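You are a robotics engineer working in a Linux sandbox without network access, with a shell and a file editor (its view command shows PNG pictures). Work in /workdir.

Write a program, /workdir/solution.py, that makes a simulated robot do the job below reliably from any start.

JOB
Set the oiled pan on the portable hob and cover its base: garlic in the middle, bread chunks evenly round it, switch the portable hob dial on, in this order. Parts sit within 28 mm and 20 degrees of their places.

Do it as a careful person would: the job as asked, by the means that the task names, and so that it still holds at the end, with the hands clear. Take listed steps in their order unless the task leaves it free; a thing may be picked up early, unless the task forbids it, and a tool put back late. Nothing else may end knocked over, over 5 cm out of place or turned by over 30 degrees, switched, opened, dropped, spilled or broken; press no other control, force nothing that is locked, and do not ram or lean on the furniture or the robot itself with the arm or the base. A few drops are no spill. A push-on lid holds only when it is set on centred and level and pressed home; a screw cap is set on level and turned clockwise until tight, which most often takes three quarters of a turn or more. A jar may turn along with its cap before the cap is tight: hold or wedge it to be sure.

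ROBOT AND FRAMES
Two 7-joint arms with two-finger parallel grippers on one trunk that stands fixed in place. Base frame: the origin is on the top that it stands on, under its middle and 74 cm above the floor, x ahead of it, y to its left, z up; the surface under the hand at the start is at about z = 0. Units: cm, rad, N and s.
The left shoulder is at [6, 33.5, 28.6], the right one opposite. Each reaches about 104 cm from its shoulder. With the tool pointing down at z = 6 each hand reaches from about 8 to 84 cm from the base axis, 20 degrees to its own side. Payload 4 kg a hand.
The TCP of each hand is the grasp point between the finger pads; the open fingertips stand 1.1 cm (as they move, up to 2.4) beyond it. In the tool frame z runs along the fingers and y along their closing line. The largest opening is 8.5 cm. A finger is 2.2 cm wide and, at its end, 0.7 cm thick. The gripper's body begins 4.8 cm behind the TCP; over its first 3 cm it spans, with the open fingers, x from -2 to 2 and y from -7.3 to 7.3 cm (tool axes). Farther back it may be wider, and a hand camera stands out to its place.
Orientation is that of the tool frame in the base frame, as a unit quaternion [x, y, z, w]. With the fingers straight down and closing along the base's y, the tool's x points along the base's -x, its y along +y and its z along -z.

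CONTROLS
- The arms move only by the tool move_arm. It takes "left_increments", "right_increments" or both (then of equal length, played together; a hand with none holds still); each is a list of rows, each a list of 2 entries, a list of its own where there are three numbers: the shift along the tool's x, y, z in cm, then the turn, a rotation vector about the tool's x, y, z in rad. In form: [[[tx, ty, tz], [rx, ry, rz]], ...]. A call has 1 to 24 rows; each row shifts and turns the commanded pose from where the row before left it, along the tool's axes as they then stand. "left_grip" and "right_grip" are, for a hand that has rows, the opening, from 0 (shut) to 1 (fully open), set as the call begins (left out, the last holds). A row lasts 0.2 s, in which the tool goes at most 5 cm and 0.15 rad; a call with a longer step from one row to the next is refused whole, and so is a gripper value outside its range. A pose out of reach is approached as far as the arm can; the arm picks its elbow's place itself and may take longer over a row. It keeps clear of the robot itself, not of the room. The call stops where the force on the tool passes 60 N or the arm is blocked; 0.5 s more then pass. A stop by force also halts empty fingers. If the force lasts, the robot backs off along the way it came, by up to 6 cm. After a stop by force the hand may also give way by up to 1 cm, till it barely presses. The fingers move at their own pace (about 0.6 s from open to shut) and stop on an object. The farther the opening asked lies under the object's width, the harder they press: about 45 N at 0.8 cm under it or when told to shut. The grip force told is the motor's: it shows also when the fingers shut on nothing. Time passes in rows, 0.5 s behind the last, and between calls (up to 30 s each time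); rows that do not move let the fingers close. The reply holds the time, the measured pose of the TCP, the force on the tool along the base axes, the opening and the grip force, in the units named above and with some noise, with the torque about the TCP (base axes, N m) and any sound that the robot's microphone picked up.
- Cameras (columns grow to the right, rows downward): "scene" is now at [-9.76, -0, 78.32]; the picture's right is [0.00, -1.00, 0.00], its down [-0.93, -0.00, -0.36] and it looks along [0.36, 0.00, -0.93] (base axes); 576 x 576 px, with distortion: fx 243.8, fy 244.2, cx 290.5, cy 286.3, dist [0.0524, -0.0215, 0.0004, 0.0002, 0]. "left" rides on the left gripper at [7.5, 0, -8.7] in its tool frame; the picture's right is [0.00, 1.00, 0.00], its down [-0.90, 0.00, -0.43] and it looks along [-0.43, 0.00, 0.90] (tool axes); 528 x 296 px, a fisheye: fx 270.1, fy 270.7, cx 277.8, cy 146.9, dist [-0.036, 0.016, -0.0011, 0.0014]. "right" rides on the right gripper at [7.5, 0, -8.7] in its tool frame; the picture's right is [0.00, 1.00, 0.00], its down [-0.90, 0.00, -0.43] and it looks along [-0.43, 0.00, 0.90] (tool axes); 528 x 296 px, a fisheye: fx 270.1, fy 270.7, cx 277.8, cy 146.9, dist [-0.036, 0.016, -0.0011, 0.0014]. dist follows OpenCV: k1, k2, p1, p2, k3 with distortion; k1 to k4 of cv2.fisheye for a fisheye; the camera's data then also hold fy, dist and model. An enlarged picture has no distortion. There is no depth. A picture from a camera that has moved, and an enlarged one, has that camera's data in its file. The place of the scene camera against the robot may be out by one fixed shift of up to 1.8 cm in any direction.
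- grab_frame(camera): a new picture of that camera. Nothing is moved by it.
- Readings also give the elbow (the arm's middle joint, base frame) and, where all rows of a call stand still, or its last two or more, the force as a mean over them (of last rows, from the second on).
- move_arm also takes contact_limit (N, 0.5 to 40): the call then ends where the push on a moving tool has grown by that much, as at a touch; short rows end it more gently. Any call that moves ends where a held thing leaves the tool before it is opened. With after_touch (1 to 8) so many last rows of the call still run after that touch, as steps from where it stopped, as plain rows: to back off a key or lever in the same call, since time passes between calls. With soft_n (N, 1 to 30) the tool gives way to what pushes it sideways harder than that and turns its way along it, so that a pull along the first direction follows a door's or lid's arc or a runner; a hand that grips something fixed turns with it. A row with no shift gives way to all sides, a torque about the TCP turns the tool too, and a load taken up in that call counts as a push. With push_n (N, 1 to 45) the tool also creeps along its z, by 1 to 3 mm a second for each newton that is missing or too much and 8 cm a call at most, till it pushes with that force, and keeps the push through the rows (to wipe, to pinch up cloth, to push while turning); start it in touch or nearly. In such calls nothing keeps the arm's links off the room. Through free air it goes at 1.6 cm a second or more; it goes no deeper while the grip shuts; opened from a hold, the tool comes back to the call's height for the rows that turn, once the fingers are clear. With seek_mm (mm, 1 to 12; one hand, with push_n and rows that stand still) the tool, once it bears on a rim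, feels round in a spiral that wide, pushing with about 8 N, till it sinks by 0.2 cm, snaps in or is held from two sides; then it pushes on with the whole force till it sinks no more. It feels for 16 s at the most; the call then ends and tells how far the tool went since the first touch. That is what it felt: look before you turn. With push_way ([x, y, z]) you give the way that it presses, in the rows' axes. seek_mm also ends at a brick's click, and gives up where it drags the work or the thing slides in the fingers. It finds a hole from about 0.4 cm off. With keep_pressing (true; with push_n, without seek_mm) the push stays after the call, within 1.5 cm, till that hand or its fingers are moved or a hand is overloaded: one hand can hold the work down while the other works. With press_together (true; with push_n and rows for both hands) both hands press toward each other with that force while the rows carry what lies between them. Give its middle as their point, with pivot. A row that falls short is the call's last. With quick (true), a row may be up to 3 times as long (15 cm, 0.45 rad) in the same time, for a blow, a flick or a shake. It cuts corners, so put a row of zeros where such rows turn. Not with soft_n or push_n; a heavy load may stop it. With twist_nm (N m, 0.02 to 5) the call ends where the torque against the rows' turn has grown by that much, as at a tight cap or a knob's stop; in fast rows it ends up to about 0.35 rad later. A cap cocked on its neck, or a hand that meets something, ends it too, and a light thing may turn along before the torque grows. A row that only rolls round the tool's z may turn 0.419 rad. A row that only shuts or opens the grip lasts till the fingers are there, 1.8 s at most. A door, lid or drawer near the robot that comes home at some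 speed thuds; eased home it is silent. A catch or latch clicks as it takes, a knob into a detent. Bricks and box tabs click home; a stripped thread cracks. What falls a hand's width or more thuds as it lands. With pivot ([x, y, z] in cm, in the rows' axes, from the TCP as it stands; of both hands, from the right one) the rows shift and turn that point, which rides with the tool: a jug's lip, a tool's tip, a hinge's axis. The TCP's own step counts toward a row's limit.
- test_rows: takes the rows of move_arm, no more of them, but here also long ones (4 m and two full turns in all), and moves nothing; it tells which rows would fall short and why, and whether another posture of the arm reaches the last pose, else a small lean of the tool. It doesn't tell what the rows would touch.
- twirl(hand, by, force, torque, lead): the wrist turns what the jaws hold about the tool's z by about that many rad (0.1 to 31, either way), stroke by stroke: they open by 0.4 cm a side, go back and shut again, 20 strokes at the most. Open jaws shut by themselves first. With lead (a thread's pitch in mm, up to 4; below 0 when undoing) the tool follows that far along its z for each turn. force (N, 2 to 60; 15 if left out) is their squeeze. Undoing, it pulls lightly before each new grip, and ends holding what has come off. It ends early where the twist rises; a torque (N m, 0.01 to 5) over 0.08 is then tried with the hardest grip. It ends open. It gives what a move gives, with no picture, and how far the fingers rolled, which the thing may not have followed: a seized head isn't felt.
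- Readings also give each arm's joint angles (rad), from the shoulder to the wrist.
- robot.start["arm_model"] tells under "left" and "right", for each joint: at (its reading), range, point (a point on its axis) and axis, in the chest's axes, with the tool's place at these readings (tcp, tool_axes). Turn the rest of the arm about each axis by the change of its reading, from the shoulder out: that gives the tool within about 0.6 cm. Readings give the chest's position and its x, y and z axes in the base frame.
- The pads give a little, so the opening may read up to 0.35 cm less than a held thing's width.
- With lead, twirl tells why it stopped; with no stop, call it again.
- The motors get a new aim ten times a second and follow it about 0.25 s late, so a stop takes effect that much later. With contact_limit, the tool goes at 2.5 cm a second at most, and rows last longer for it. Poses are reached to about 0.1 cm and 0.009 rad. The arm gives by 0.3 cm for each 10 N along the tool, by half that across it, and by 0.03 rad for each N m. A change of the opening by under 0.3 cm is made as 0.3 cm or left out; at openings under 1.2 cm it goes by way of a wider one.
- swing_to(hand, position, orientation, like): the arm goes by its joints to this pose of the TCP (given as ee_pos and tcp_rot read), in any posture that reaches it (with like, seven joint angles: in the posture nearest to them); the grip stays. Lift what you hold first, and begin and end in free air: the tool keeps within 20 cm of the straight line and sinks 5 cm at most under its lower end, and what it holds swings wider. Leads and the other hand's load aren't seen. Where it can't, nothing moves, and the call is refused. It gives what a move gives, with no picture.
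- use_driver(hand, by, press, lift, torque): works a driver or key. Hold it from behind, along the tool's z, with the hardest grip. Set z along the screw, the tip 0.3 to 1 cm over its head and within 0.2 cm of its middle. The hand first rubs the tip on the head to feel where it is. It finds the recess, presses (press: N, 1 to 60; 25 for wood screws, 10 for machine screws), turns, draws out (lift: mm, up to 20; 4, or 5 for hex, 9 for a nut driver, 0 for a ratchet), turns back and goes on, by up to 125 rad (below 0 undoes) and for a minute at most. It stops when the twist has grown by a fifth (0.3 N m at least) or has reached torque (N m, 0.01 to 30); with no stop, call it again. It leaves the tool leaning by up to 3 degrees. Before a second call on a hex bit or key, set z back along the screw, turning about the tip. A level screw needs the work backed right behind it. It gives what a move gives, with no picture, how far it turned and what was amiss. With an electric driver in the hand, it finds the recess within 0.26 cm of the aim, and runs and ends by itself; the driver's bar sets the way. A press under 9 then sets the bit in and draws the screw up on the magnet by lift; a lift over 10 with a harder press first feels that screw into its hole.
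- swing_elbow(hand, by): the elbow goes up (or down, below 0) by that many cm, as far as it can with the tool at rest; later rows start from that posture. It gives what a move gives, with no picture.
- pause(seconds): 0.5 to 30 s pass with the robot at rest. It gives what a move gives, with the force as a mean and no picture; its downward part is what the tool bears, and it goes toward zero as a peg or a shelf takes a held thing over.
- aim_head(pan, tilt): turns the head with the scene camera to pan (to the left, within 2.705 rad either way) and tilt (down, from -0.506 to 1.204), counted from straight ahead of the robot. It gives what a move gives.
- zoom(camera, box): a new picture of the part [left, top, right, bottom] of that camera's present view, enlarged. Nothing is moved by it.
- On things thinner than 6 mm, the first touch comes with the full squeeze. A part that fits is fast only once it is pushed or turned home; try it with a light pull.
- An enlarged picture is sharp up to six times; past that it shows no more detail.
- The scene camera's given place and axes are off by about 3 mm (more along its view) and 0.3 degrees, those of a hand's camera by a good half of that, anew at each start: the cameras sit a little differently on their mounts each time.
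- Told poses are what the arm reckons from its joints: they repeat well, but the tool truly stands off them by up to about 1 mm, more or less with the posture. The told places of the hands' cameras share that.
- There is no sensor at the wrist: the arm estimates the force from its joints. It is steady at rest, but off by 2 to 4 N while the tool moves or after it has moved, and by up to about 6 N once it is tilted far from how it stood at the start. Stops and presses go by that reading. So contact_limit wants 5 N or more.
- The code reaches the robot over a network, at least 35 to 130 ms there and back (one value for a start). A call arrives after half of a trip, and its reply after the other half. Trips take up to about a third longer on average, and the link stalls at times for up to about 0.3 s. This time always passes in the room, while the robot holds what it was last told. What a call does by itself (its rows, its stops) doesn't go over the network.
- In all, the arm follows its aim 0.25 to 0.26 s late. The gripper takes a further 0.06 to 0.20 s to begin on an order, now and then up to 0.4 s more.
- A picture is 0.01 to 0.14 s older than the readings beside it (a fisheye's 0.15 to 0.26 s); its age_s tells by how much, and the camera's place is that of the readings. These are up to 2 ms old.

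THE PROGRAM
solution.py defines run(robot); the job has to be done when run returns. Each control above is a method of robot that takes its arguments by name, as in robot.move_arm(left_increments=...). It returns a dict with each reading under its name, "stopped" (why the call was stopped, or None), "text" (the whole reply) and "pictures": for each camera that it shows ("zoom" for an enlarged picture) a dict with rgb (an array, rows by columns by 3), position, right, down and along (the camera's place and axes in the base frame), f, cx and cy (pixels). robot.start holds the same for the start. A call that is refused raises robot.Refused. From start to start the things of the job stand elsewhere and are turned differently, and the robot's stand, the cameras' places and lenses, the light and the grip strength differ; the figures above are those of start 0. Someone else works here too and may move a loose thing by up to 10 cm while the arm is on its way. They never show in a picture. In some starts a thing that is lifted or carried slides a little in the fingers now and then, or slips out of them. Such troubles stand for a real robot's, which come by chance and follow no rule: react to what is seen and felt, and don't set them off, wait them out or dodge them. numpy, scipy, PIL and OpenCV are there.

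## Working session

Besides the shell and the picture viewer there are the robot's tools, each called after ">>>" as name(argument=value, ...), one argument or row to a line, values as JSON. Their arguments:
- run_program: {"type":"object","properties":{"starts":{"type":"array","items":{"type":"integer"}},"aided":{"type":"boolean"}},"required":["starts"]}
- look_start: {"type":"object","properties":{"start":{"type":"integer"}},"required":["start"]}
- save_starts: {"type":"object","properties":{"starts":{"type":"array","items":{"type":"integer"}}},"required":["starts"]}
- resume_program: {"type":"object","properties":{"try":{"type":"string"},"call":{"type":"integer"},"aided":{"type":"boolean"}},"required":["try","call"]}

Start 0 reads:
time: 0.0
left_ee_pos: [44.47, 11.73, 32.86]
left_tcp_rot: [0.0, 1.0, -0.001, 0.0]
left_ft_force: [0.0, 0.0, 0.0]
left_moment: [0.0, 0.0, 0.0]
left_width: 8.53
left_grasp_force: 0.1
left_joint angles: [0.017, 0.398, -0.733, 1.396, 0.264, 1.445, 2.398]
left_elbow: [21.91, 33.39, 67.5]
right_ee_pos: [41.31, -35.47, 31.31]
right_tcp_rot: [0.0, 1.0, 0.001, 0.0]
right_ft_force: [0.0, 0.0, 0.0]
right_moment: [0.0, 0.0, 0.0]
right_width: 8.53
right_grasp_force: 0.0
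right_joint angles: [2.004, -0.702, 1.33, 1.74, 0.677, 1.592, 2.416]
right_elbow: [18.09, -56.81, 61.11]
chest position: [0.0, -0.0, 28.59]
chest axes: [[1.0, 0.0004, 0.0], [-0.0004, 1.0, 0.0], [0.0, 0.0, 1.0]]
head pan, tilt: [0.0, 1.201]
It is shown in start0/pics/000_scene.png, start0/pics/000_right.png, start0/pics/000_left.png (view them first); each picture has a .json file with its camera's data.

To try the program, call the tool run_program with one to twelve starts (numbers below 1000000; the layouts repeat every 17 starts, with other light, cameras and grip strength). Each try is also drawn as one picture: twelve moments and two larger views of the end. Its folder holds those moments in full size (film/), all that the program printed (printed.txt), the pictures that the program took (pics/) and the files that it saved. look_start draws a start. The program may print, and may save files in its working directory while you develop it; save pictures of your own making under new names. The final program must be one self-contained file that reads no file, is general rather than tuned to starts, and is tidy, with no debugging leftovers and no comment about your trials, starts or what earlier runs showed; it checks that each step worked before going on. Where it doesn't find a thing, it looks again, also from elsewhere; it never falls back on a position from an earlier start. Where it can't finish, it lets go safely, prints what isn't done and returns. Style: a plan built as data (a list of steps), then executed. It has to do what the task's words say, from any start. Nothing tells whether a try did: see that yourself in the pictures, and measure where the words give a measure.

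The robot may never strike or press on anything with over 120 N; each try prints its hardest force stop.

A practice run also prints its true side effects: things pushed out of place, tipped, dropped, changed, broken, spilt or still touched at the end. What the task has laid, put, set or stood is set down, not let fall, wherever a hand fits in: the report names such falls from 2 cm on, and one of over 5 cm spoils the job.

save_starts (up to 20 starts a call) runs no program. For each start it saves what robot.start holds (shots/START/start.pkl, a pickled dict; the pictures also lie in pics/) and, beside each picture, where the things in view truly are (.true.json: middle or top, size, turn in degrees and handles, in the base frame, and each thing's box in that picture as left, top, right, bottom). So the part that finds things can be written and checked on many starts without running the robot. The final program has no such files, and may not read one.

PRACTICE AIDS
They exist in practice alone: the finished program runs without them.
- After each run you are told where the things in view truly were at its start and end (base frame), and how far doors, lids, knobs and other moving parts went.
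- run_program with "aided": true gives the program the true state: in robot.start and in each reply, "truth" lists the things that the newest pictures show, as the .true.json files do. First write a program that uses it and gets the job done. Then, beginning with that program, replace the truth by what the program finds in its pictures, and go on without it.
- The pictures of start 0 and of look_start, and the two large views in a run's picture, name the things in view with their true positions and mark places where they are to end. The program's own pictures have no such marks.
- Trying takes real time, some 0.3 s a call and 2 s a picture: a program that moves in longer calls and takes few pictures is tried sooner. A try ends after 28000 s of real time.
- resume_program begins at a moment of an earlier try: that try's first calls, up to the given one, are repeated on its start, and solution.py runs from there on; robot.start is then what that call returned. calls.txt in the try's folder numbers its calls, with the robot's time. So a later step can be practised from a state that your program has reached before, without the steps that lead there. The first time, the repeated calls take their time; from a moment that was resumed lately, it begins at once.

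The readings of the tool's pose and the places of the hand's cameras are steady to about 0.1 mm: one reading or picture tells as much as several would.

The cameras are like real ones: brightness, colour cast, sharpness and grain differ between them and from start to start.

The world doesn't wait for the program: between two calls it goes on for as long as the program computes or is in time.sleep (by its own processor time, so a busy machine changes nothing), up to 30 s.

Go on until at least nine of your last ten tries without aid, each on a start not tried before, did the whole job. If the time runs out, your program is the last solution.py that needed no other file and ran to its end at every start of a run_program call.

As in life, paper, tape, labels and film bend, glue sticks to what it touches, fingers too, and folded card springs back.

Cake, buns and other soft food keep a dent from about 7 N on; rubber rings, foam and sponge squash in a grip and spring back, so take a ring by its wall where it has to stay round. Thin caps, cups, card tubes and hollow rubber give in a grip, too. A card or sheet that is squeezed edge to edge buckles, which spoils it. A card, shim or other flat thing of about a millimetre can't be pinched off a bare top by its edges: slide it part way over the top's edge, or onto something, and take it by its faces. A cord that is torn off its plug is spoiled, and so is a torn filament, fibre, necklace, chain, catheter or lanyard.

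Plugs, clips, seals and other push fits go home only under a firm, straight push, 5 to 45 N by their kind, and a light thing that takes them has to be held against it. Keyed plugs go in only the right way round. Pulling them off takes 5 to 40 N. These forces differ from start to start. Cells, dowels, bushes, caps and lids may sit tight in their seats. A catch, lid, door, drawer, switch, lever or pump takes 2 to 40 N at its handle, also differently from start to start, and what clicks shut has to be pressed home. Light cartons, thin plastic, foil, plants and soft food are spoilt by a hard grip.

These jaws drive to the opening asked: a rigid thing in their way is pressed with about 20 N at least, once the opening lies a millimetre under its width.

```bash
cd /workdir; ls -laR . | head -50; cat start0/pics/*.json
```

```text
.:
total 16
drwxr-xr-x  4 agent agent 4096 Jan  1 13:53 .
drwxr-xr-x 22 root  root  4096 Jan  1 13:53 ..
drwxr-xr-x  2 agent agent 4096 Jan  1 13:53 pics
drwxr-xr-x  3 agent agent 4096 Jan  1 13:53 start0

./pics:
total 8
drwxr-xr-x 2 agent agent 4096 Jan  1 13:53 .
drwxr-xr-x 4 agent agent 4096 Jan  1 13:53 ..

./start0:
total 12
drwxr-xr-x 3 agent agent 4096 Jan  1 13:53 .
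drwxr-xr-x 4 agent agent 4096 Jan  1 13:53 ..
drwxr-xr-x 2 agent agent 4096 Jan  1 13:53 pics

./start0/pics:
total 940
drwxr-xr-x 2 agent agent   4096 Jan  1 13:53 .
drwxr-xr-x 3 agent agent   4096 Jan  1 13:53 ..
-rw-r--r-- 1 agent agent    268 Jan  1  1970 000_left.json
-rw-r--r-- 1 agent agent 261517 Jan  1  1970 000_left.png
-rw-r--r-- 1 agent agent    268 Jan  1  1970 000_right.json
-rw-r--r-- 1 agent agent 217379 Jan  1  1970 000_right.png
-rw-r--r-- 1 agent agent    266 Jan  1  1970 000_scene.json
-rw-r--r-- 1 agent agent 458270 Jan  1  1970 000_scene.png
{"position": [36.92, 11.73, 41.63], "right": [0.0007, 1.0, -0.0024], "down": [0.9026, 0.0004, 0.4305], "along": [0.4305, -0.0025, -0.9026], "f": 270.1, "cx": 277.8, "cy": 146.9, "fy": 270.7, "dist": [-0.036, 0.016, -0.0011, 0.0014], "model": "fisheye", "age_s": 0.214}{"position": [33.84, -35.45, 40.08], "right": [0.0001, 1.0, 0.0012], "down": [0.9024, -0.0006, 0.4308], "along": [0.4308, 0.0011, -0.9024], "f": 270.1, "cx": 277.8, "cy": 146.9, "fy": 270.7, "dist": [-0.036, 0.016, -0.0011, 0.0014], "model": "fisheye", "age_s": 0.189}{"position": [-9.76, -0.0, 78.32], "right": [0.0006, -1.0, 0.0], "down": [-0.932, -0.0006, -0.3624], "along": [0.3624, 0.0002, -0.932], "f": 243.8, "cx": 290.5, "cy": 286.3, "fy": 244.2, "dist": [0.0524, -0.0215, 0.0004, 0.0002, 0], "model": "radial", "age_s": 0.09}
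```

View /workdir/start0/pics/000_scene.png

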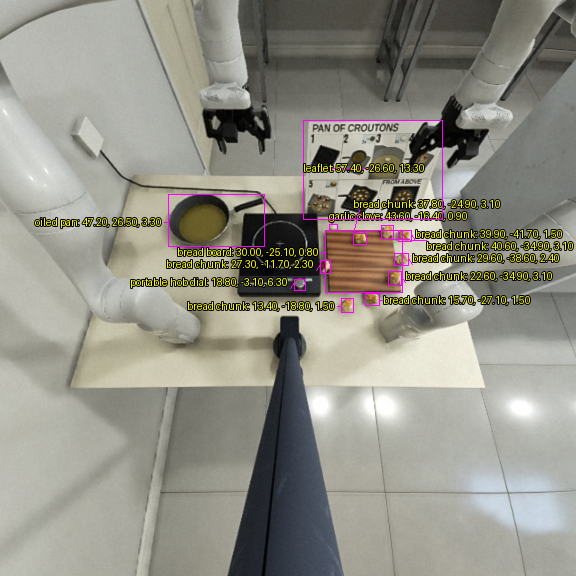

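View /workdir/start0/pics/000_right.png

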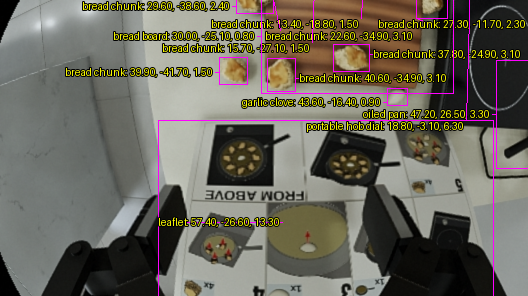

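View /workdir/start0/pics/000_left.png

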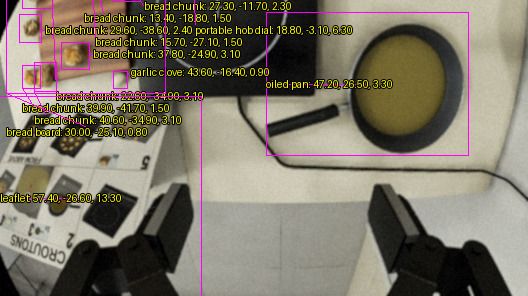

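>>> save_starts(
  starts=[0,1,2,3,4,5,6,7,8,9,10,11,12,13,14,15,16],
)

```text
shots/0: start.pkl, pics/000_scene.true.json, pics/000_right.true.json, pics/000_left.true.json
shots/1: start.pkl, pics/000_scene.true.json, pics/000_right.true.json, pics/000_left.true.json
shots/2: start.pkl, pics/000_scene.true.json, pics/000_right.true.json, pics/000_left.true.json
shots/3: start.pkl, pics/000_scene.true.json, pics/000_right.true.json, pics/000_left.true.json
shots/4: start.pkl, pics/000_scene.true.json, pics/000_right.true.json, pics/000_left.true.json
shots/5: start.pkl, pics/000_scene.true.json, pics/000_right.true.json, pics/000_left.true.json
shots/6: start.pkl, pics/000_scene.true.json, pics/000_right.true.json, pics/000_left.true.json
shots/7: start.pkl, pics/000_scene.true.json, pics/000_right.true.json, pics/000_left.true.json
shots/8: start.pkl, pics/000_scene.true.json, pics/000_right.true.json, pics/000_left.true.json
shots/9: start.pkl, pics/000_scene.true.json, pics/000_right.true.json, pics/000_left.true.json
shots/10: start.pkl, pics/000_scene.true.json, pics/000_right.true.json, pics/000_left.true.json
shots/11: start.pkl, pics/000_scene.true.json, pics/000_right.true.json, pics/000_left.true.json
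shots/12: start.pkl, pics/000_scene.true.json, pics/000_right.true.json, pics/000_left.true.json
shots/13: start.pkl, pics/000_scene.true.json, pics/000_right.true.json, pics/000_left.true.json
shots/14: start.pkl, pics/000_scene.true.json, pics/000_right.true.json, pics/000_left.true.json
shots/15: start.pkl, pics/000_scene.true.json, pics/000_right.true.json, pics/000_left.true.json
shots/16: start.pkl, pics/000_scene.true.json, pics/000_right.true.json, pics/000_left.true.json
```

>>> look_start(
  start=1,
)

```text
time: 0.0
left_ee_pos: [43.07, 16.19, 30.04]
left_tcp_rot: [-0.001, 1.0, 0.0, 0.001]
left_ft_force: [0.0, 0.0, 0.0]
left_moment: [0.0, 0.0, 0.0]
left_width: 8.52
left_grasp_force: 0.0
left_joint angles: [-0.056, 0.314, -0.649, 1.574, 0.194, 1.318, 2.522]
left_elbow: [18.59, 34.38, 68.7]
right_ee_pos: [46.2, -28.69, 34.04]
right_tcp_rot: [0.0, 1.0, 0.0, 0.001]
right_ft_force: [0.0, 0.0, 0.0]
right_moment: [0.0, 0.0, 0.0]
right_width: 8.52
right_grasp_force: 0.1
right_joint angles: [-0.726, 0.552, -1.4, 1.47, 0.545, 1.566, 2.496]
right_elbow: [21.39, -48.12, 64.71]
chest position: [0.01, -0.0, 28.58]
chest axes: [[1.0, 0.0004, 0.0], [-0.0004, 1.0, 0.0], [0.0, 0.0, 1.0]]
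head pan, tilt: [0.152, 1.07]
pictures: runs/002_start1/pics/000_scene.png, runs/002_start1/pics/000_right.png, runs/002_start1/pics/000_left.png
```

```bash
cd /workdir; ls -R shots/0 runs; cat shots/0/pics/000_scene.true.json; echo; python -c "
import pickle
d=pickle.load(open('shots/0/start.pkl','rb'))
for k,v in d.items():
    if k=='pictures':
        for c,p in v.items(): print(c,{a:(b if a!='rgb' else b.shape) for a,b in p.items()})
    else: print(k,repr(v))
"; nproc; free -g; python -V; pip list 2>/dev/null
```

```text
runs:
002_start1

runs/002_start1:
pics

runs/002_start1/pics:
000_left.json
000_left.png
000_right.json
000_right.png
000_scene.json
000_scene.png

shots/0:
pics
start.pkl

shots/0/pics:
000_left.json
000_left.png
000_left.true.json
000_right.json
000_right.png
000_right.true.json
000_scene.json
000_scene.png
000_scene.true.json
{"time_s": 0.0, "things": [{"name": "oiled pan", "centre": [47.2, 26.5, 3.3], "size": [21.6, 34.4, 6.6], "yaw": 15.0, "tilt": 0, "foot_top_z": [0.0, 6.6], "box": [168, 194, 264, 246]}, {"name": "garlic clove", "centre": [43.6, -16.4, 0.9], "size": [3.5, 2.2, 1.7], "yaw": -55.0, "tilt": 0, "foot_top_z": [0.0, 1.8], "box": [329, 224, 337, 230]}, {"name": "bread chunk", "centre": [27.3, -11.7, 2.3], "size": [4.7, 3.8, 3.0], "yaw": -178.0, "tilt": 43, "foot_top_z": [-0.1, 4.8], "box": [320, 260, 330, 273]}, {"name": "bread chunk", "centre": [29.6, -38.6, 2.4], "size": [4.7, 3.8, 3.0], "yaw": -73.0, "tilt": 32, "foot_top_z": [-0.3, 5.1], "box": [394, 253, 408, 265]}, {"name": "bread chunk", "centre": [13.4, -18.8, 1.5], "size": [4.7, 3.8, 3.0], "yaw": -22.0, "tilt": 0, "foot_top_z": [0.0, 3.0], "box": [341, 298, 353, 312]}, {"name": "bread chunk", "centre": [22.6, -34.9, 3.1], "size": [4.7, 3.8, 3.0], "yaw": -23.0, "tilt": 0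, "foot_top_z": [1.6, 4.6], "box": [388, 271, 401, 285]}, {"name": "bread chunk", "centre": [39.9, -41.7, 1.5], "size": [4.7, 3.8, 3.0], "yaw": 63.0, "tilt": 0, "foot_top_z": [0.0, 3.0], "box": [398, 230, 411, 241]}, {"name": "bread chunk", "centre": [15.7, -27.1, 1.5], "size": [4.7, 3.8, 3.0], "yaw": 80.0, "tilt": 0, "foot_top_z": [0.0, 3.0], "box": [365, 293, 379, 305]}, {"name": "bread chunk", "centre": [37.8, -24.9, 3.1], "size": [4.7, 3.8, 3.0], "yaw": 91.0, "tilt": 0, "foot_top_z": [1.6, 4.6], "box": [353, 233, 366, 244]}, {"name": "bread chunk", "centre": [40.6, -34.9, 3.1], "size": [4.7, 3.8, 3.0], "yaw": -162.0, "tilt": 0, "foot_top_z": [1.6, 4.6], "box": [381, 225, 393, 239]}, {"name": "portable hob dial", "centre": [18.8, -3.1, 6.3], "handles": [[18.8, -3.1, 6.4]], "moves": "turns", "axis": [0.0, 0.0, -1.0], "pivot": [18.8, -3.1, 5.3], "now": 0.0, "shut_open": [0.0, 90.0], "box": [294, 279, 305, 290]}, {"name": "leaflet", "centre": [57.4, -26.6, 13.3], "size": [42.0, 19.3, 26.5], "yaw": -90.0, "tilt": 0, "foot_top_z": [0.0, 26.5], "box": [303, 120, 442, 219]}, {"name": "bread board", "centre": [30.0, -25.1, 0.8], "size": [24.0, 24.0, 1.6], "yaw": -90.0, "tilt": 0, "foot_top_z": [0.0, 1.6], "box": [325, 230, 402, 292]}]}
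stopped None
text 'time: 0.0\nleft_ee_pos: [44.47, 11.73, 32.86]\nleft_tcp_rot: [0.0, 1.0, -0.001, 0.0]\nleft_ft_force: [0.0, 0.0, 0.0]\nleft_moment: [0.0, 0.0, 0.0]\nleft_width: 8.53\nleft_grasp_force: 0.1\nleft_joint angles: [0.017, 0.398, -0.733, 1.396, 0.264, 1.445, 2.398]\nleft_elbow: [21.91, 33.39, 67.5]\nright_ee_pos: [41.31, -35.47, 31.31]\nright_tcp_rot: [0.0, 1.0, 0.001, 0.0]\nright_ft_force: [0.0, 0.0, 0.0]\nright_moment: [0.0, 0.0, 0.0]\nright_width: 8.53\nright_grasp_force: 0.0\nright_joint angles: [2.004, -0.702, 1.33, 1.74, 0.677, 1.592, 2.416]\nright_elbow: [18.09, -56.81, 61.11]\nchest position: [0.0, -0.0, 28.59]\nchest axes: [[1.0, 0.0004, 0.0], [-0.0004, 1.0, 0.0], [0.0, 0.0, 1.0]]\nhead pan, tilt: [0.0, 1.201]'
time 0.0
left_ee_pos [44.47, 11.73, 32.86]
left_tcp_rot [0.0, 1.0, -0.001, 0.0]
left_ft_force [0.0, 0.0, 0.0]
left_moment [0.0, 0.0, 0.0]
left_width 8.53
left_grasp_force 0.1
left_joint angles [0.017, 0.398, -0.733, 1.396, 0.264, 1.445, 2.398]
left_elbow [21.91, 33.39, 67.5]
right_ee_pos [41.31, -35.47, 31.31]
right_tcp_rot [0.0, 1.0, 0.001, 0.0]
right_ft_force [0.0, 0.0, 0.0]
right_moment [0.0, 0.0, 0.0]
right_width 8.53
right_grasp_force 0.0
right_joint angles [2.004, -0.702, 1.33, 1.74, 0.677, 1.592, 2.416]
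right_elbow [18.09, -56.81, 61.11]
chest position [0.0, -0.0, 28.59]
chest axes [[1.0, 0.0004, 0.0], [-0.0004, 1.0, 0.0], [0.0, 0.0, 1.0]]
head pan, tilt [0.0, 1.201]
scene {'position': array([-9.76, -0.  , 78.32]), 'right': array([ 6.e-04, -1.e+00,  0.e+00]), 'down': array([-9.320e-01, -6.000e-04, -3.624e-01]), 'along': array([ 3.624e-01,  2.000e-04, -9.320e-01]), 'f': 243.8, 'cx': 290.5, 'cy': 286.3, 'fy': 244.2, 'dist': array([ 0.0524, -0.0215,  0.0004,  0.0002,  0.    ]), 'model': 'radial', 'age_s': 0.09, 'rgb': (576, 576, 3)}
right {'position': array([ 33.84, -35.45,  40.08]), 'right': array([1.0e-04, 1.0e+00, 1.2e-03]), 'down': array([ 9.024e-01, -6.000e-04,  4.308e-01]), 'along': array([ 0.4308,  0.0011, -0.9024]), 'f': 270.1, 'cx': 277.8, 'cy': 146.9, 'fy': 270.7, 'dist': array([-0.036 ,  0.016 , -0.0011,  0.0014]), 'model': 'fisheye', 'age_s': 0.189, 'rgb': (296, 528, 3)}
left {'position': array([36.92, 11.73, 41.63]), 'right': array([ 7.0e-04,  1.0e+00, -2.4e-03]), 'down': array([9.026e-01, 4.000e-04, 4.305e-01]), 'along': array([ 0.4305, -0.0025, -0.9026]), 'f': 270.1, 'cx': 277.8, 'cy': 146.9, 'fy': 270.7, 'dist': array([-0.036 ,  0.016 , -0.0011,  0.0014]), 'model': 'fisheye', 'age_s': 0.214, 'rgb': (296, 528, 3)}
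arm_model {'left': {'at': [0.01798, 0.39794, -0.73339, 1.39574, 0.26337, 1.44566, 2.39843], 'range': [[-3.05433, 3.05433], [-2.19911, 2.19911], [-3.05433, 3.05433], [0.03491, 2.53073], [-3.05433, 3.05433], [-2.04204, 2.04204], [-3.05433, 3.05433]], 'point': [[6.0, 33.0, -12.83], [6.01, 33.54, 0.0], [14.17, 34.03, 19.4], [21.92, 33.41, 38.96], [36.73, 18.93, 36.56], [44.45, 11.8, 35.26], [44.45, 11.75, 18.51]], 'axis': [[0.0, 0.0, -1.0], [0.018, 0.9998, 0.0], [0.3874, -0.007, 0.9219], [0.6303, 0.7317, -0.2594], [0.7299, -0.6724, -0.123], [0.6774, 0.7356, -0.001], [0.0007, -0.002, -1.0]], 'slides': [False, False, False, False, False, False, False], 'tcp': [44.46, 11.72, 4.31], 'tool_axes': [[-1.0, 0.0012, -0.0007], [0.0012, 1.0, -0.002], [0.0007, -0.002, -1.0]]}, 'right': {'at': [2.00329, -0.70092, 1.32994, 1.74009, 0.67649, 1.59209, 2.41571], 'range': [[-3.05433, 3.05433], [-2.19911, 2.19911], [-3.05433, 3.05433], [0.03491, 2.53073], [-3.05433, 3.05433], [-2.04204, 2.04204], [-3.05433, 3.05433]], 'point': [[6.0, -33.0, -12.83], [6.49, -32.77, 0.0], [12.75, -44.83, 16.08], [18.1, -56.78, 32.56], [33.36, -42.59, 33.43], [41.28, -35.56, 33.68], [41.28, -35.52, 16.93]], 'axis': [[0.0, 0.0, 1.0], [-0.9079, -0.4191, 0.0], [-0.2703, 0.5856, -0.7642], [-0.5277, 0.5738, 0.6263], [-0.7482, -0.6631, -0.0229], [-0.6633, 0.7484, 0.0005], [-0.0009, -0.0014, 1.0]], 'slides': [False, False, False, False, False, False, False], 'tcp': [41.29, -35.5, 2.73], 'tool_axes': [[-1.0, 0.0006, -0.0009], [0.0006, 1.0, 0.0014], [0.0009, 0.0014, -1.0]]}}
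2
               total        used        free      shared  buff/cache   available
Mem:               3           0           3           0           0           3
Swap:              0           0           0
Python 3.13.15
```

View /workdir/runs/002_start1/pics/000_scene.png

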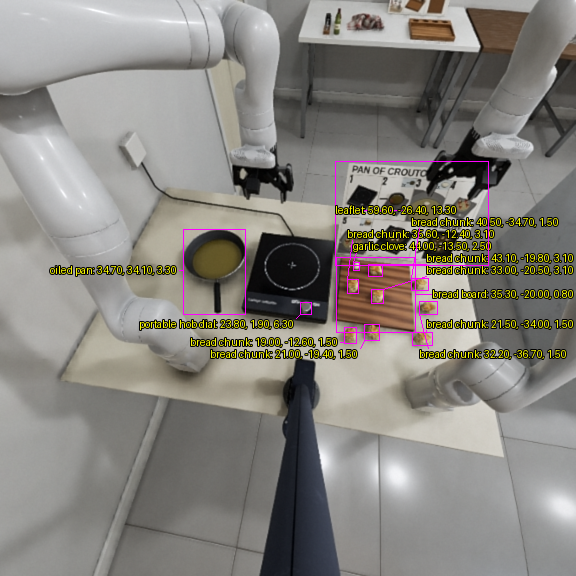

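```bash
cd /workdir; mkdir -p dev; cat > dev/sheet.py <<'E'
import pickle,json,numpy as np,cv2
ims=[]
for s in range(17):
    d=pickle.load(open(f'shots/{s}/start.pkl','rb'))
    im=d['pictures']['scene']['rgb'][60:400,100:500].copy()
    cv2.putText(im,str(s),(5,25),0,0.9,(255,0,0),2)
    ims.append(im)
    t=json.load(open(f'shots/{s}/pics/000_scene.true.json'))['things']
    print('---',s,d['head pan, tilt'],d['left_ee_pos'],d['right_ee_pos'],d['pictures']['scene']['position'],d['pictures']['scene']['f'])
    for o in t:
        if o['name']=='bread chunk': continue
        print('  ',o['name'],o['centre'],o.get('size'),o.get('yaw'),o.get('tilt'),o.get('handles'),o.get('now'),o.get('shut_open'))
    print('   chunks',[(o['centre'],o['tilt']) for o in t if o['name']=='bread chunk'], set(tuple(o['size']) for o in t if o['name']=='bread chunk'))
ims.append(ims[0]*0)
for k in range(2):
    a=ims[9*k:9*k+9]
    cv2.imwrite(f'dev/sheet{k}.png',np.vstack([np.hstack(a[3*i:3*i+3]) for i in range(3)])[...,::-1])
E
python dev/sheet.py
```

```text
--- 0 [0.0, 1.201] [44.47, 11.73, 32.86] [41.31, -35.47, 31.31] [-9.76 -0.   78.32] 243.8
   oiled pan [47.2, 26.5, 3.3] [21.6, 34.4, 6.6] 15.0 0 None None None
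   garlic clove [43.6, -16.4, 0.9] [3.5, 2.2, 1.7] -55.0 0 None None None
   portable hob dial [18.8, -3.1, 6.3] None None None [[18.8, -3.1, 6.4]] 0.0 [0.0, 90.0]
   leaflet [57.4, -26.6, 13.3] [42.0, 19.3, 26.5] -90.0 0 None None None
   bread board [30.0, -25.1, 0.8] [24.0, 24.0, 1.6] -90.0 0 None None None
   chunks [([27.3, -11.7, 2.3], 43), ([29.6, -38.6, 2.4], 32), ([13.4, -18.8, 1.5], 0), ([22.6, -34.9, 3.1], 0), ([39.9, -41.7, 1.5], 0), ([15.7, -27.1, 1.5], 0), ([37.8, -24.9, 3.1], 0), ([40.6, -34.9, 3.1], 0)] {(4.7, 3.8, 3.0)}
--- 1 [0.152, 1.07] [43.07, 16.19, 30.04] [46.2, -28.69, 34.04] [-8.7   1.11 79.21] 259.1
   oiled pan [34.7, 34.1, 3.3] [21.6, 34.4, 6.6] -70.0 0 None None None
   garlic clove [44.0, -13.5, 2.5] [3.5, 2.2, 1.7] -6.0 0 None None None
   portable hob dial [23.8, 1.9, 6.3] None None None [[23.8, 1.9, 6.4]] 0.0 [0.0, 90.0]
   leaflet [59.6, -26.4, 13.3] [42.0, 19.3, 26.5] -88.0 0 None None None
   bread board [35.3, -20.0, 0.8] [24.0, 24.0, 1.6] -90.0 0 None None None
   chunks [([33.0, -20.5, 3.1], 0), ([19.0, -12.6, 1.5], 0), ([35.6, -12.4, 3.1], 0), ([21.5, -34.0, 1.5], 0), ([32.2, -36.7, 1.5], 0), ([21.0, -19.4, 1.5], 0), ([43.1, -19.8, 3.1], 0), ([40.5, -34.7, 1.5], 0)] {(4.7, 3.8, 3.0)}Traceback (most recent call last):
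  File "/workdir/dev/sheet.py", line 9, in <module>
    print('---',s,d['head pan, tilt'],d['left_ee_pos'],d['right_ee_pos'],d['pictures']['scene']['position'],d['pictures']['scene']['f'])
                  ~^^^^^^^^^^^^^^^^^^
KeyError: 'head pan, tilt'
```

View /workdir/dev/sheet0.png

```text
The path /workdir/dev/sheet0.png does not exist. Please provide a valid path.
```

View /workdir/dev/sheet1.png

```text
The path /workdir/dev/sheet1.png does not exist. Please provide a valid path.
```

```bash
cd /workdir; sed -i "s/d\['head pan, tilt'\]/d.get('head pan, tilt')/" dev/sheet.py; python dev/sheet.py; python -c "
import pickle
print(pickle.load(open('shots/2/start.pkl','rb'))['text'])"
```

```text
--- 0 [0.0, 1.201] [44.47, 11.73, 32.86] [41.31, -35.47, 31.31] [-9.76 -0.   78.32] 243.8
   oiled pan [47.2, 26.5, 3.3] [21.6, 34.4, 6.6] 15.0 0 None None None
   garlic clove [43.6, -16.4, 0.9] [3.5, 2.2, 1.7] -55.0 0 None None None
   portable hob dial [18.8, -3.1, 6.3] None None None [[18.8, -3.1, 6.4]] 0.0 [0.0, 90.0]
   leaflet [57.4, -26.6, 13.3] [42.0, 19.3, 26.5] -90.0 0 None None None
   bread board [30.0, -25.1, 0.8] [24.0, 24.0, 1.6] -90.0 0 None None None
   chunks [([27.3, -11.7, 2.3], 43), ([29.6, -38.6, 2.4], 32), ([13.4, -18.8, 1.5], 0), ([22.6, -34.9, 3.1], 0), ([39.9, -41.7, 1.5], 0), ([15.7, -27.1, 1.5], 0), ([37.8, -24.9, 3.1], 0), ([40.6, -34.9, 3.1], 0)] {(4.7, 3.8, 3.0)}
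--- 1 [0.152, 1.07] [43.07, 16.19, 30.04] [46.2, -28.69, 34.04] [-8.7   1.11 79.21] 259.1
   oiled pan [34.7, 34.1, 3.3] [21.6, 34.4, 6.6] -70.0 0 None None None
   garlic clove [44.0, -13.5, 2.5] [3.5, 2.2, 1.7] -6.0 0 None None None
   portable hob dial [23.8, 1.9, 6.3] None None None [[23.8, 1.9, 6.4]] 0.0 [0.0, 90.0]
   leaflet [59.6, -26.4, 13.3] [42.0, 19.3, 26.5] -88.0 0 None None None
   bread board [35.3, -20.0, 0.8] [24.0, 24.0, 1.6] -90.0 0 None None None
   chunks [([33.0, -20.5, 3.1], 0), ([19.0, -12.6, 1.5], 0), ([35.6, -12.4, 3.1], 0), ([21.5, -34.0, 1.5], 0), ([32.2, -36.7, 1.5], 0), ([21.0, -19.4, 1.5], 0), ([43.1, -19.8, 3.1], 0), ([40.5, -34.7, 1.5], 0)] {(4.7, 3.8, 3.0)}
--- 2 None [42.16, 18.13, 29.67] [42.73, -17.06, 34.08] [-111.4  -312.86  117.69] 275.4
   oiled pan [32.2, 36.4, 3.3] [21.6, 34.4, 6.6] -73.0 0 None None None
   garlic clove [33.0, -24.1, 2.5] [3.5, 2.2, 1.7] -78.0 0 None None None
   portable hob dial [23.8, 1.9, 6.3] None None None [[23.8, 1.9, 6.4]] 0.0 [0.0, 90.0]
   leaflet [61.9, -19.5, 13.3] [42.0, 19.3, 26.5] -89.0 0 None None None
   bread board [35.3, -22.6, 0.8] [24.0, 24.0, 1.6] -87.0 0 None None None
   chunks [([23.8, -24.9, 3.1], 0), ([22.1, -32.8, 2.3], 30), ([35.2, -15.0, 3.1], 0), ([44.2, -36.6, 1.5], 0), ([35.6, -30.2, 3.1], 0), ([42.2, -7.8, 2.1], 28), ([18.0, -11.6, 1.5], 0), ([26.5, -14.7, 3.1], 0)] {(4.7, 3.8, 3.0)}
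--- 3 None [52.38, 30.4, 27.65] [43.27, -15.48, 34.54] [-71.5   61.22 120.1 ] 373.2
   oiled pan [34.5, 46.7, 3.3] [21.6, 34.4, 6.6] -133.0 0 None None None
   garlic clove [23.1, -1.2, 0.8] [3.5, 2.2, 1.7] 176.0 151 None None None
   portable hob dial [23.8, 6.9, 6.3] None None None [[23.8, 6.9, 6.4]] 0.0 [0.0, 90.0]
   leaflet [62.4, -16.6, 13.3] [42.0, 19.3, 26.5] -90.0 0 None None None
   bread board [35.0, -15.1, 0.8] [24.0, 24.0, 1.6] -90.0 0 None None None
   chunks [([39.8, -30.7, 1.5], 0), ([24.1, -22.1, 3.1], 0), ([35.3, -7.5, 3.1], 0), ([49.6, -8.0, 2.0], 34), ([34.9, -22.8, 3.1], 0), ([19.1, -9.7, 1.5], 0), ([42.8, -14.9, 3.1], 0), ([32.1, -29.5, 1.5], 0)] {(4.7, 3.8, 3.0)}
--- 4 None [42.3, 18.08, 29.29] [49.58, -22.37, 29.72] [-71.51  52.81 110.04] 372.1
   oiled pan [38.0, 36.0, 3.3] [21.6, 34.4, 6.6] 60.0 0 None None None
   garlic clove [21.0, -17.0, 0.9] [3.5, 2.2, 1.7] 97.0 0 None None None
   portable hob dial [23.8, 1.9, 6.3] None None None [[23.8, 1.9, 6.4]] 0.0 [0.0, 90.0]
   leaflet [62.5, -26.0, 13.3] [42.0, 19.3, 26.5] -91.0 0 None None None
   bread board [37.2, -18.6, 0.8] [24.0, 24.0, 1.6] -94.0 0 None None None
   chunks [([37.9, -7.2, 3.1], 0), ([23.8, -36.4, 1.5], 0), ([33.5, -36.5, 1.5], 0), ([40.8, -35.8, 1.5], 0), ([36.5, -26.2, 3.1], 0), ([31.5, -18.2, 3.1], 0), ([44.9, -19.1, 3.1], 0), ([26.2, -7.2, 3.1], 0)] {(4.7, 3.8, 3.0)}
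--- 5 [0.36, 1.038] [51.53, 25.46, 26.81] [44.2, -12.67, 28.24] [-8.86  2.67 79.44] 240.7
   oiled pan [44.5, 51.3, 3.3] [21.6, 34.4, 6.6] 154.0 0 None None None
   garlic clove [19.2, -17.9, 0.9] [3.5, 2.2, 1.7] 115.0 0 None None None
   portable hob dial [23.8, 6.9, 6.3] None None None [[23.8, 6.9, 6.4]] 0.0 [0.0, 90.0]
   leaflet [62.4, -16.6, 13.3] [42.0, 19.3, 26.5] -90.0 0 None None None
   bread board [36.6, -14.9, 0.8] [24.0, 24.0, 1.6] -91.0 0 None None None
   chunks [([29.5, -21.4, 3.1], 0), ([35.9, -29.4, 1.5], 0), ([37.0, -7.3, 3.1], 0), ([27.7, -31.7, 1.5], 0), ([36.4, -22.5, 3.1], 0), ([44.5, -7.1, 3.1], 0), ([17.7, -11.9, 1.5], 0), ([48.3, -29.5, 1.5], 0)] {(4.7, 3.8, 3.0)}
--- 6 None [54.35, 0.1, 28.23] [36.49, -28.09, 34.33] [-112.27 -322.6   120.64] 267.5
   oiled pan [41.7, 39.6, 3.3] [21.6, 34.4, 6.6] 94.0 0 None None None
   garlic clove [30.0, -24.4, 2.5] [3.5, 2.2, 1.7] 152.0 0 None None None
   portable hob dial [23.8, -8.1, 6.3] None None None [[23.8, -8.1, 6.4]] 0.0 [0.0, 90.0]
   bread board [37.0, -29.3, 0.8] [24.0, 24.0, 1.6] -89.0 0 None None None
   leaflet [62.4, -31.6, 13.3] [42.0, 19.3, 26.5] -90.0 0 None None None
   chunks [([47.5, -24.0, 3.1], 0), ([30.3, -39.9, 3.1], 0), ([37.1, -21.7, 3.1], 0), ([28.1, -31.2, 3.1], 0), ([28.8, -46.7, 1.5], 0), ([42.0, -45.5, 1.5], 0), ([17.8, -37.1, 1.5], 0), ([19.2, -28.0, 1.5], 0)] {(4.7, 3.8, 3.0)}
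--- 7 None [44.08, 13.15, 30.14] [36.36, -28.15, 36.23] [-56.44  55.08 140.18] 399.6
   oiled pan [36.1, 42.5, 3.3] [21.6, 34.4, 6.6] -121.0 0 None None None
   garlic clove [46.5, -7.2, 2.5] [3.5, 2.2, 1.7] 12.0 0 None None None
   portable hob dial [23.8, 1.9, 6.3] None None None [[23.8, 1.9, 6.4]] 0.0 [0.0, 90.0]
   bread board [35.7, -19.5, 0.8] [24.0, 24.0, 1.6] -87.0 0 None None None
   leaflet [62.4, -21.6, 13.3] [42.0, 19.3, 26.5] -90.0 0 None None None
   chunks [([22.0, -34.4, 1.5], 0), ([33.6, -29.7, 3.1], 0), ([32.0, -37.4, 1.5], 0), ([19.6, -6.8, 1.5], 0), ([18.8, -26.3, 1.5], 0), ([42.6, -36.2, 1.5], 0), ([43.5, -18.9, 3.1], 0), ([47.3, -26.6, 3.1], 0)] {(4.7, 3.8, 3.0)}
--- 8 [0.271, 0.998] [47.88, 25.68, 26.25] [43.59, -14.62, 25.77] [-8.34  2.12 79.76] 292.4
   oiled pan [39.0, 43.8, 3.3] [21.6, 34.4, 6.6] 49.0 0 None None None
   garlic clove [21.6, -24.3, 0.9] [3.5, 2.2, 1.7] 50.0 0 None None None
   portable hob dial [23.8, 6.9, 6.3] None None None [[23.8, 6.9, 6.4]] 0.0 [0.0, 90.0]
   leaflet [62.4, -16.6, 13.3] [42.0, 19.3, 26.5] -90.0 0 None None None
   bread board [35.0, -15.1, 0.8] [24.0, 24.0, 1.6] -90.0 0 None None None
   chunks [([24.1, -9.3, 3.1], 0), ([37.9, -29.2, 1.5], 0), ([35.3, -7.5, 3.1], 0), ([20.3, -17.0, 1.5], 0), ([32.3, -31.3, 1.5], 0), ([50.8, -8.5, 1.2], 165), ([42.8, -14.9, 3.1], 0), ([18.9, 0.7, 1.5], 0)] {(4.7, 3.8, 3.0)}
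--- 9 None [43.96, 13.51, 32.06] [45.5, -29.79, 28.41] [-51.63  44.89 137.94] 380.8
   oiled pan [32.4, 30.7, 3.3] [21.6, 34.4, 6.6] 64.0 0 None None None
   garlic clove [49.2, -31.1, 0.9] [3.5, 2.2, 1.7] -118.0 0 None None None
   portable hob dial [23.8, 1.9, 6.3] None None None [[23.8, 1.9, 6.4]] 0.0 [0.0, 90.0]
   leaflet [62.4, -21.6, 13.3] [42.0, 19.3, 26.5] -90.0 0 None None None
   bread board [36.0, -20.2, 0.8] [24.0, 24.0, 1.6] -92.0 0 None None None
   chunks [([35.2, -27.7, 3.1], 0), ([21.9, -8.6, 1.5], 0), ([36.5, -12.6, 3.1], 0), ([23.0, -33.8, 1.5], 0), ([18.4, -22.5, 1.5], 0), ([27.8, -26.5, 3.1], 0), ([42.0, -37.1, 1.5], 0), ([42.8, -24.3, 3.1], 0)] {(4.7, 3.8, 3.0)}
--- 10 None [45.86, 3.01, 36.58] [44.9, -41.65, 33.09] [-133.27 -396.79  150.54] 401.8
   oiled pan [45.1, 36.2, 3.3] [21.6, 34.4, 6.6] 161.0 0 None None None
   garlic clove [28.1, -39.7, 2.5] [3.5, 2.2, 1.7] -85.0 0 None None None
   portable hob dial [23.8, -8.1, 6.3] None None None [[23.8, -8.1, 6.4]] 0.0 [0.0, 90.0]
   leaflet [62.4, -32.4, 13.3] [42.0, 19.3, 26.5] -90.0 0 None None None
   bread board [36.3, -30.6, 0.8] [24.0, 24.0, 1.6] -91.0 0 None None None
   chunks [([21.4, -42.8, 1.5], 0), ([32.4, -47.7, 1.5], 0), ([36.8, -23.0, 3.1], 0), ([33.7, -31.2, 3.1], 0), ([36.1, -38.2, 3.1], 0), ([46.6, -16.6, 1.5], 101), ([44.1, -30.6, 3.1], 0), ([28.6, -18.8, 3.1], 0)] {(4.7, 3.8, 3.0)}
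--- 11 None [43.4, 15.08, 29.85] [48.06, -25.37, 32.4] [-95.68  18.24 154.01] 310.8
   oiled pan [32.6, 42.5, 3.3] [21.6, 34.4, 6.6] -38.0 0 None None None
   garlic clove [42.8, -31.8, 2.5] [3.5, 2.2, 1.7] -88.0 0 None None None
   portable hob dial [23.8, 1.9, 6.3] None None None [[23.8, 1.9, 6.4]] 0.0 [0.0, 90.0]
   leaflet [62.6, -17.9, 13.3] [42.0, 19.3, 26.5] -90.0 0 None None None
   bread board [35.0, -20.1, 0.8] [24.0, 24.0, 1.6] -90.0 0 None None None
   chunks [([28.1, -37.3, 1.5], 0), ([19.2, -23.9, 1.5], 0), ([35.3, -12.5, 3.1], 0), ([46.3, -12.2, 3.1], 0), ([34.9, -27.7, 3.1], 0), ([27.2, -23.6, 3.1], 0), ([42.8, -19.9, 3.1], 0), ([20.4, -32.1, 1.5], 0)] {(4.7, 3.8, 3.0)}
--- 12 None [40.58, 21.63, 33.22] [50.17, -20.69, 27.44] [-123.72 -300.53  120.3 ] 269.6
   oiled pan [40.8, 47.9, 3.3] [21.6, 34.4, 6.6] 31.0 0 None None None
   garlic clove [42.7, -21.4, 2.5] [3.5, 2.2, 1.7] 32.0 0 None None None
   portable hob dial [23.8, 6.9, 6.3] None None None [[23.8, 6.9, 6.4]] 0.0 [0.0, 90.0]
   leaflet [62.4, -16.6, 13.3] [42.0, 19.3, 26.5] -90.0 0 None None None
   bread board [36.5, -15.6, 0.8] [24.0, 24.0, 1.6] -91.0 0 None None None
   chunks [([30.0, -30.0, 1.5], 0), ([44.9, -30.1, 1.5], 0), ([36.9, -8.0, 3.1], 0), ([18.6, -2.1, 1.5], 0), ([18.2, -16.3, 1.5], 0), ([48.4, -2.4, 2.5], 39), ([44.3, -15.5, 3.1], 0), ([28.6, -21.3, 3.1], 0)] {(4.7, 3.8, 3.0)}
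--- 13 None [53.66, 8.31, 30.28] [43.63, -32.47, 26.93] [-137.38 -360.31   81.54] 323.4
   oiled pan [37.6, 40.6, 3.3] [21.6, 34.4, 6.6] -142.0 0 None None None
   garlic clove [14.2, -5.8, 0.9] [3.5, 2.2, 1.7] -72.0 0 None None None
   portable hob dial [18.8, 1.9, 6.3] None None None [[18.8, 1.9, 6.4]] 0.0 [0.0, 90.0]
   leaflet [57.0, -27.0, 13.3] [42.0, 19.3, 26.5] -88.0 0 None None None
   bread board [30.8, -18.2, 0.8] [24.0, 24.0, 1.6] -93.0 0 None None None
   chunks [([20.6, -15.4, 3.1], 0), ([23.4, -37.0, 1.5], 0), ([12.7, -22.8, 1.5], 0), ([27.4, -18.3, 3.1], 0), ([30.3, -25.9, 3.1], 0), ([42.2, -7.7, 3.1], 0), ([37.3, -36.6, 1.5], 0), ([40.4, -25.2, 3.1], 0)] {(4.7, 3.8, 3.0)}
--- 14 None [45.26, 8.11, 27.97] [46.45, -28.26, 32.26] [-93.46  42.85 110.76] 320.6
   oiled pan [38.4, 39.0, 3.3] [21.6, 34.4, 6.6] -125.0 0 None None None
   garlic clove [47.4, -27.6, 2.5] [3.5, 2.2, 1.7] -170.0 0 None None None
   portable hob dial [23.8, -3.1, 6.3] None None None [[23.8, -3.1, 6.4]] 0.0 [0.0, 90.0]
   leaflet [62.8, -28.0, 13.3] [42.0, 19.3, 26.5] -90.0 0 None None None
   bread board [36.9, -23.5, 0.8] [24.0, 24.0, 1.6] -83.0 0 None None None
   chunks [([38.3, -14.4, 3.1], 0), ([33.9, -29.2, 3.1], 0), ([17.4, -18.4, 1.5], 0), ([27.6, -13.8, 3.1], 0), ([27.6, -41.7, 1.5], 0), ([49.6, -13.8, 2.1], 37), ([44.6, -22.5, 3.1], 0), ([18.7, -26.3, 1.5], 0)] {(4.7, 3.8, 3.0)}
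--- 15 None [43.71, 14.29, 30.71] [41.57, -19.55, 36.35] [-111.9  -333.47   79.33] 273.5
   oiled pan [34.5, 37.1, 3.3] [21.6, 34.4, 6.6] 63.0 0 None None None
   garlic clove [28.8, -36.9, 0.9] [3.5, 2.2, 1.7] -81.0 0 None None None
   portable hob dial [23.8, 1.9, 6.3] None None None [[23.8, 1.9, 6.4]] 0.0 [0.0, 90.0]
   leaflet [61.1, -22.7, 13.3] [42.0, 19.3, 26.5] -91.0 0 None None None
   bread board [35.0, -20.1, 0.8] [24.0, 24.0, 1.6] -90.0 0 None None None
   chunks [([18.5, -17.8, 1.5], 0), ([18.2, -26.0, 1.5], 0), ([35.3, -12.5, 3.1], 0), ([25.8, -27.2, 3.1], 0), ([34.9, -27.7, 3.1], 0), ([47.4, -6.3, 2.0], 78), ([42.8, -19.9, 3.1], 0), ([42.5, -31.5, 3.1], 0)] {(4.7, 3.8, 3.0)}
--- 16 None [43.22, 15.64, 29.41] [47.62, -26.15, 28.81] [-87.55  25.65 153.2 ] 328.9
   oiled pan [44.6, 39.9, 3.3] [21.6, 34.4, 6.6] -19.0 0 None None None
   garlic clove [47.1, -9.8, 2.5] [3.5, 2.2, 1.7] -170.0 0 None None None
   portable hob dial [23.8, 1.9, 6.3] None None None [[23.8, 1.9, 6.4]] 0.0 [0.0, 90.0]
   leaflet [61.9, -24.7, 13.3] [42.0, 19.3, 26.5] -92.0 0 None None None
   bread board [37.4, -18.3, 0.8] [24.0, 24.0, 1.6] -87.0 0 None None None
   chunks [([39.0, -37.0, 1.5], 0), ([28.2, -23.5, 3.1], 0), ([37.3, -10.8, 3.1], 0), ([26.7, -35.9, 1.5], 0), ([17.7, -17.8, 1.5], 0), ([17.8, -5.3, 1.5], 0), ([45.2, -17.8, 3.1], 0), ([41.1, -28.3, 3.1], 0)] {(4.7, 3.8, 3.0)}
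time: 0.0
left_ee_pos: [42.16, 18.13, 29.67]
left_tcp_rot: [-0.001, 1.0, -0.001, -0.001]
left_ft_force: [0.0, 0.0, 0.0]
left_moment: [0.0, 0.0, 0.0]
left_width: 8.53
left_grasp_force: 0.0
left_joint angles: [-0.131, 0.283, -0.674, 1.63, 0.18, 1.293, 2.567]
left_elbow: [17.11, 35.22, 69.1]
right_ee_pos: [42.73, -17.06, 34.08]
right_tcp_rot: [0.0, 1.0, 0.001, 0.001]
right_ft_force: [0.0, 0.0, 0.0]
right_moment: [0.0, 0.0, 0.0]
right_width: 8.53
right_grasp_force: 0.0
right_joint angles: [-0.202, 0.311, -0.836, 1.487, 0.23, 1.445, 2.503]
right_elbow: [18.01, -36.21, 68.79]
chest position: [-0.0, 0.01, 28.59]
chest axes: [[1.0, 0.0004, 0.0], [-0.0004, 1.0, 0.0], [0.0, 0.0, 1.0]]
```

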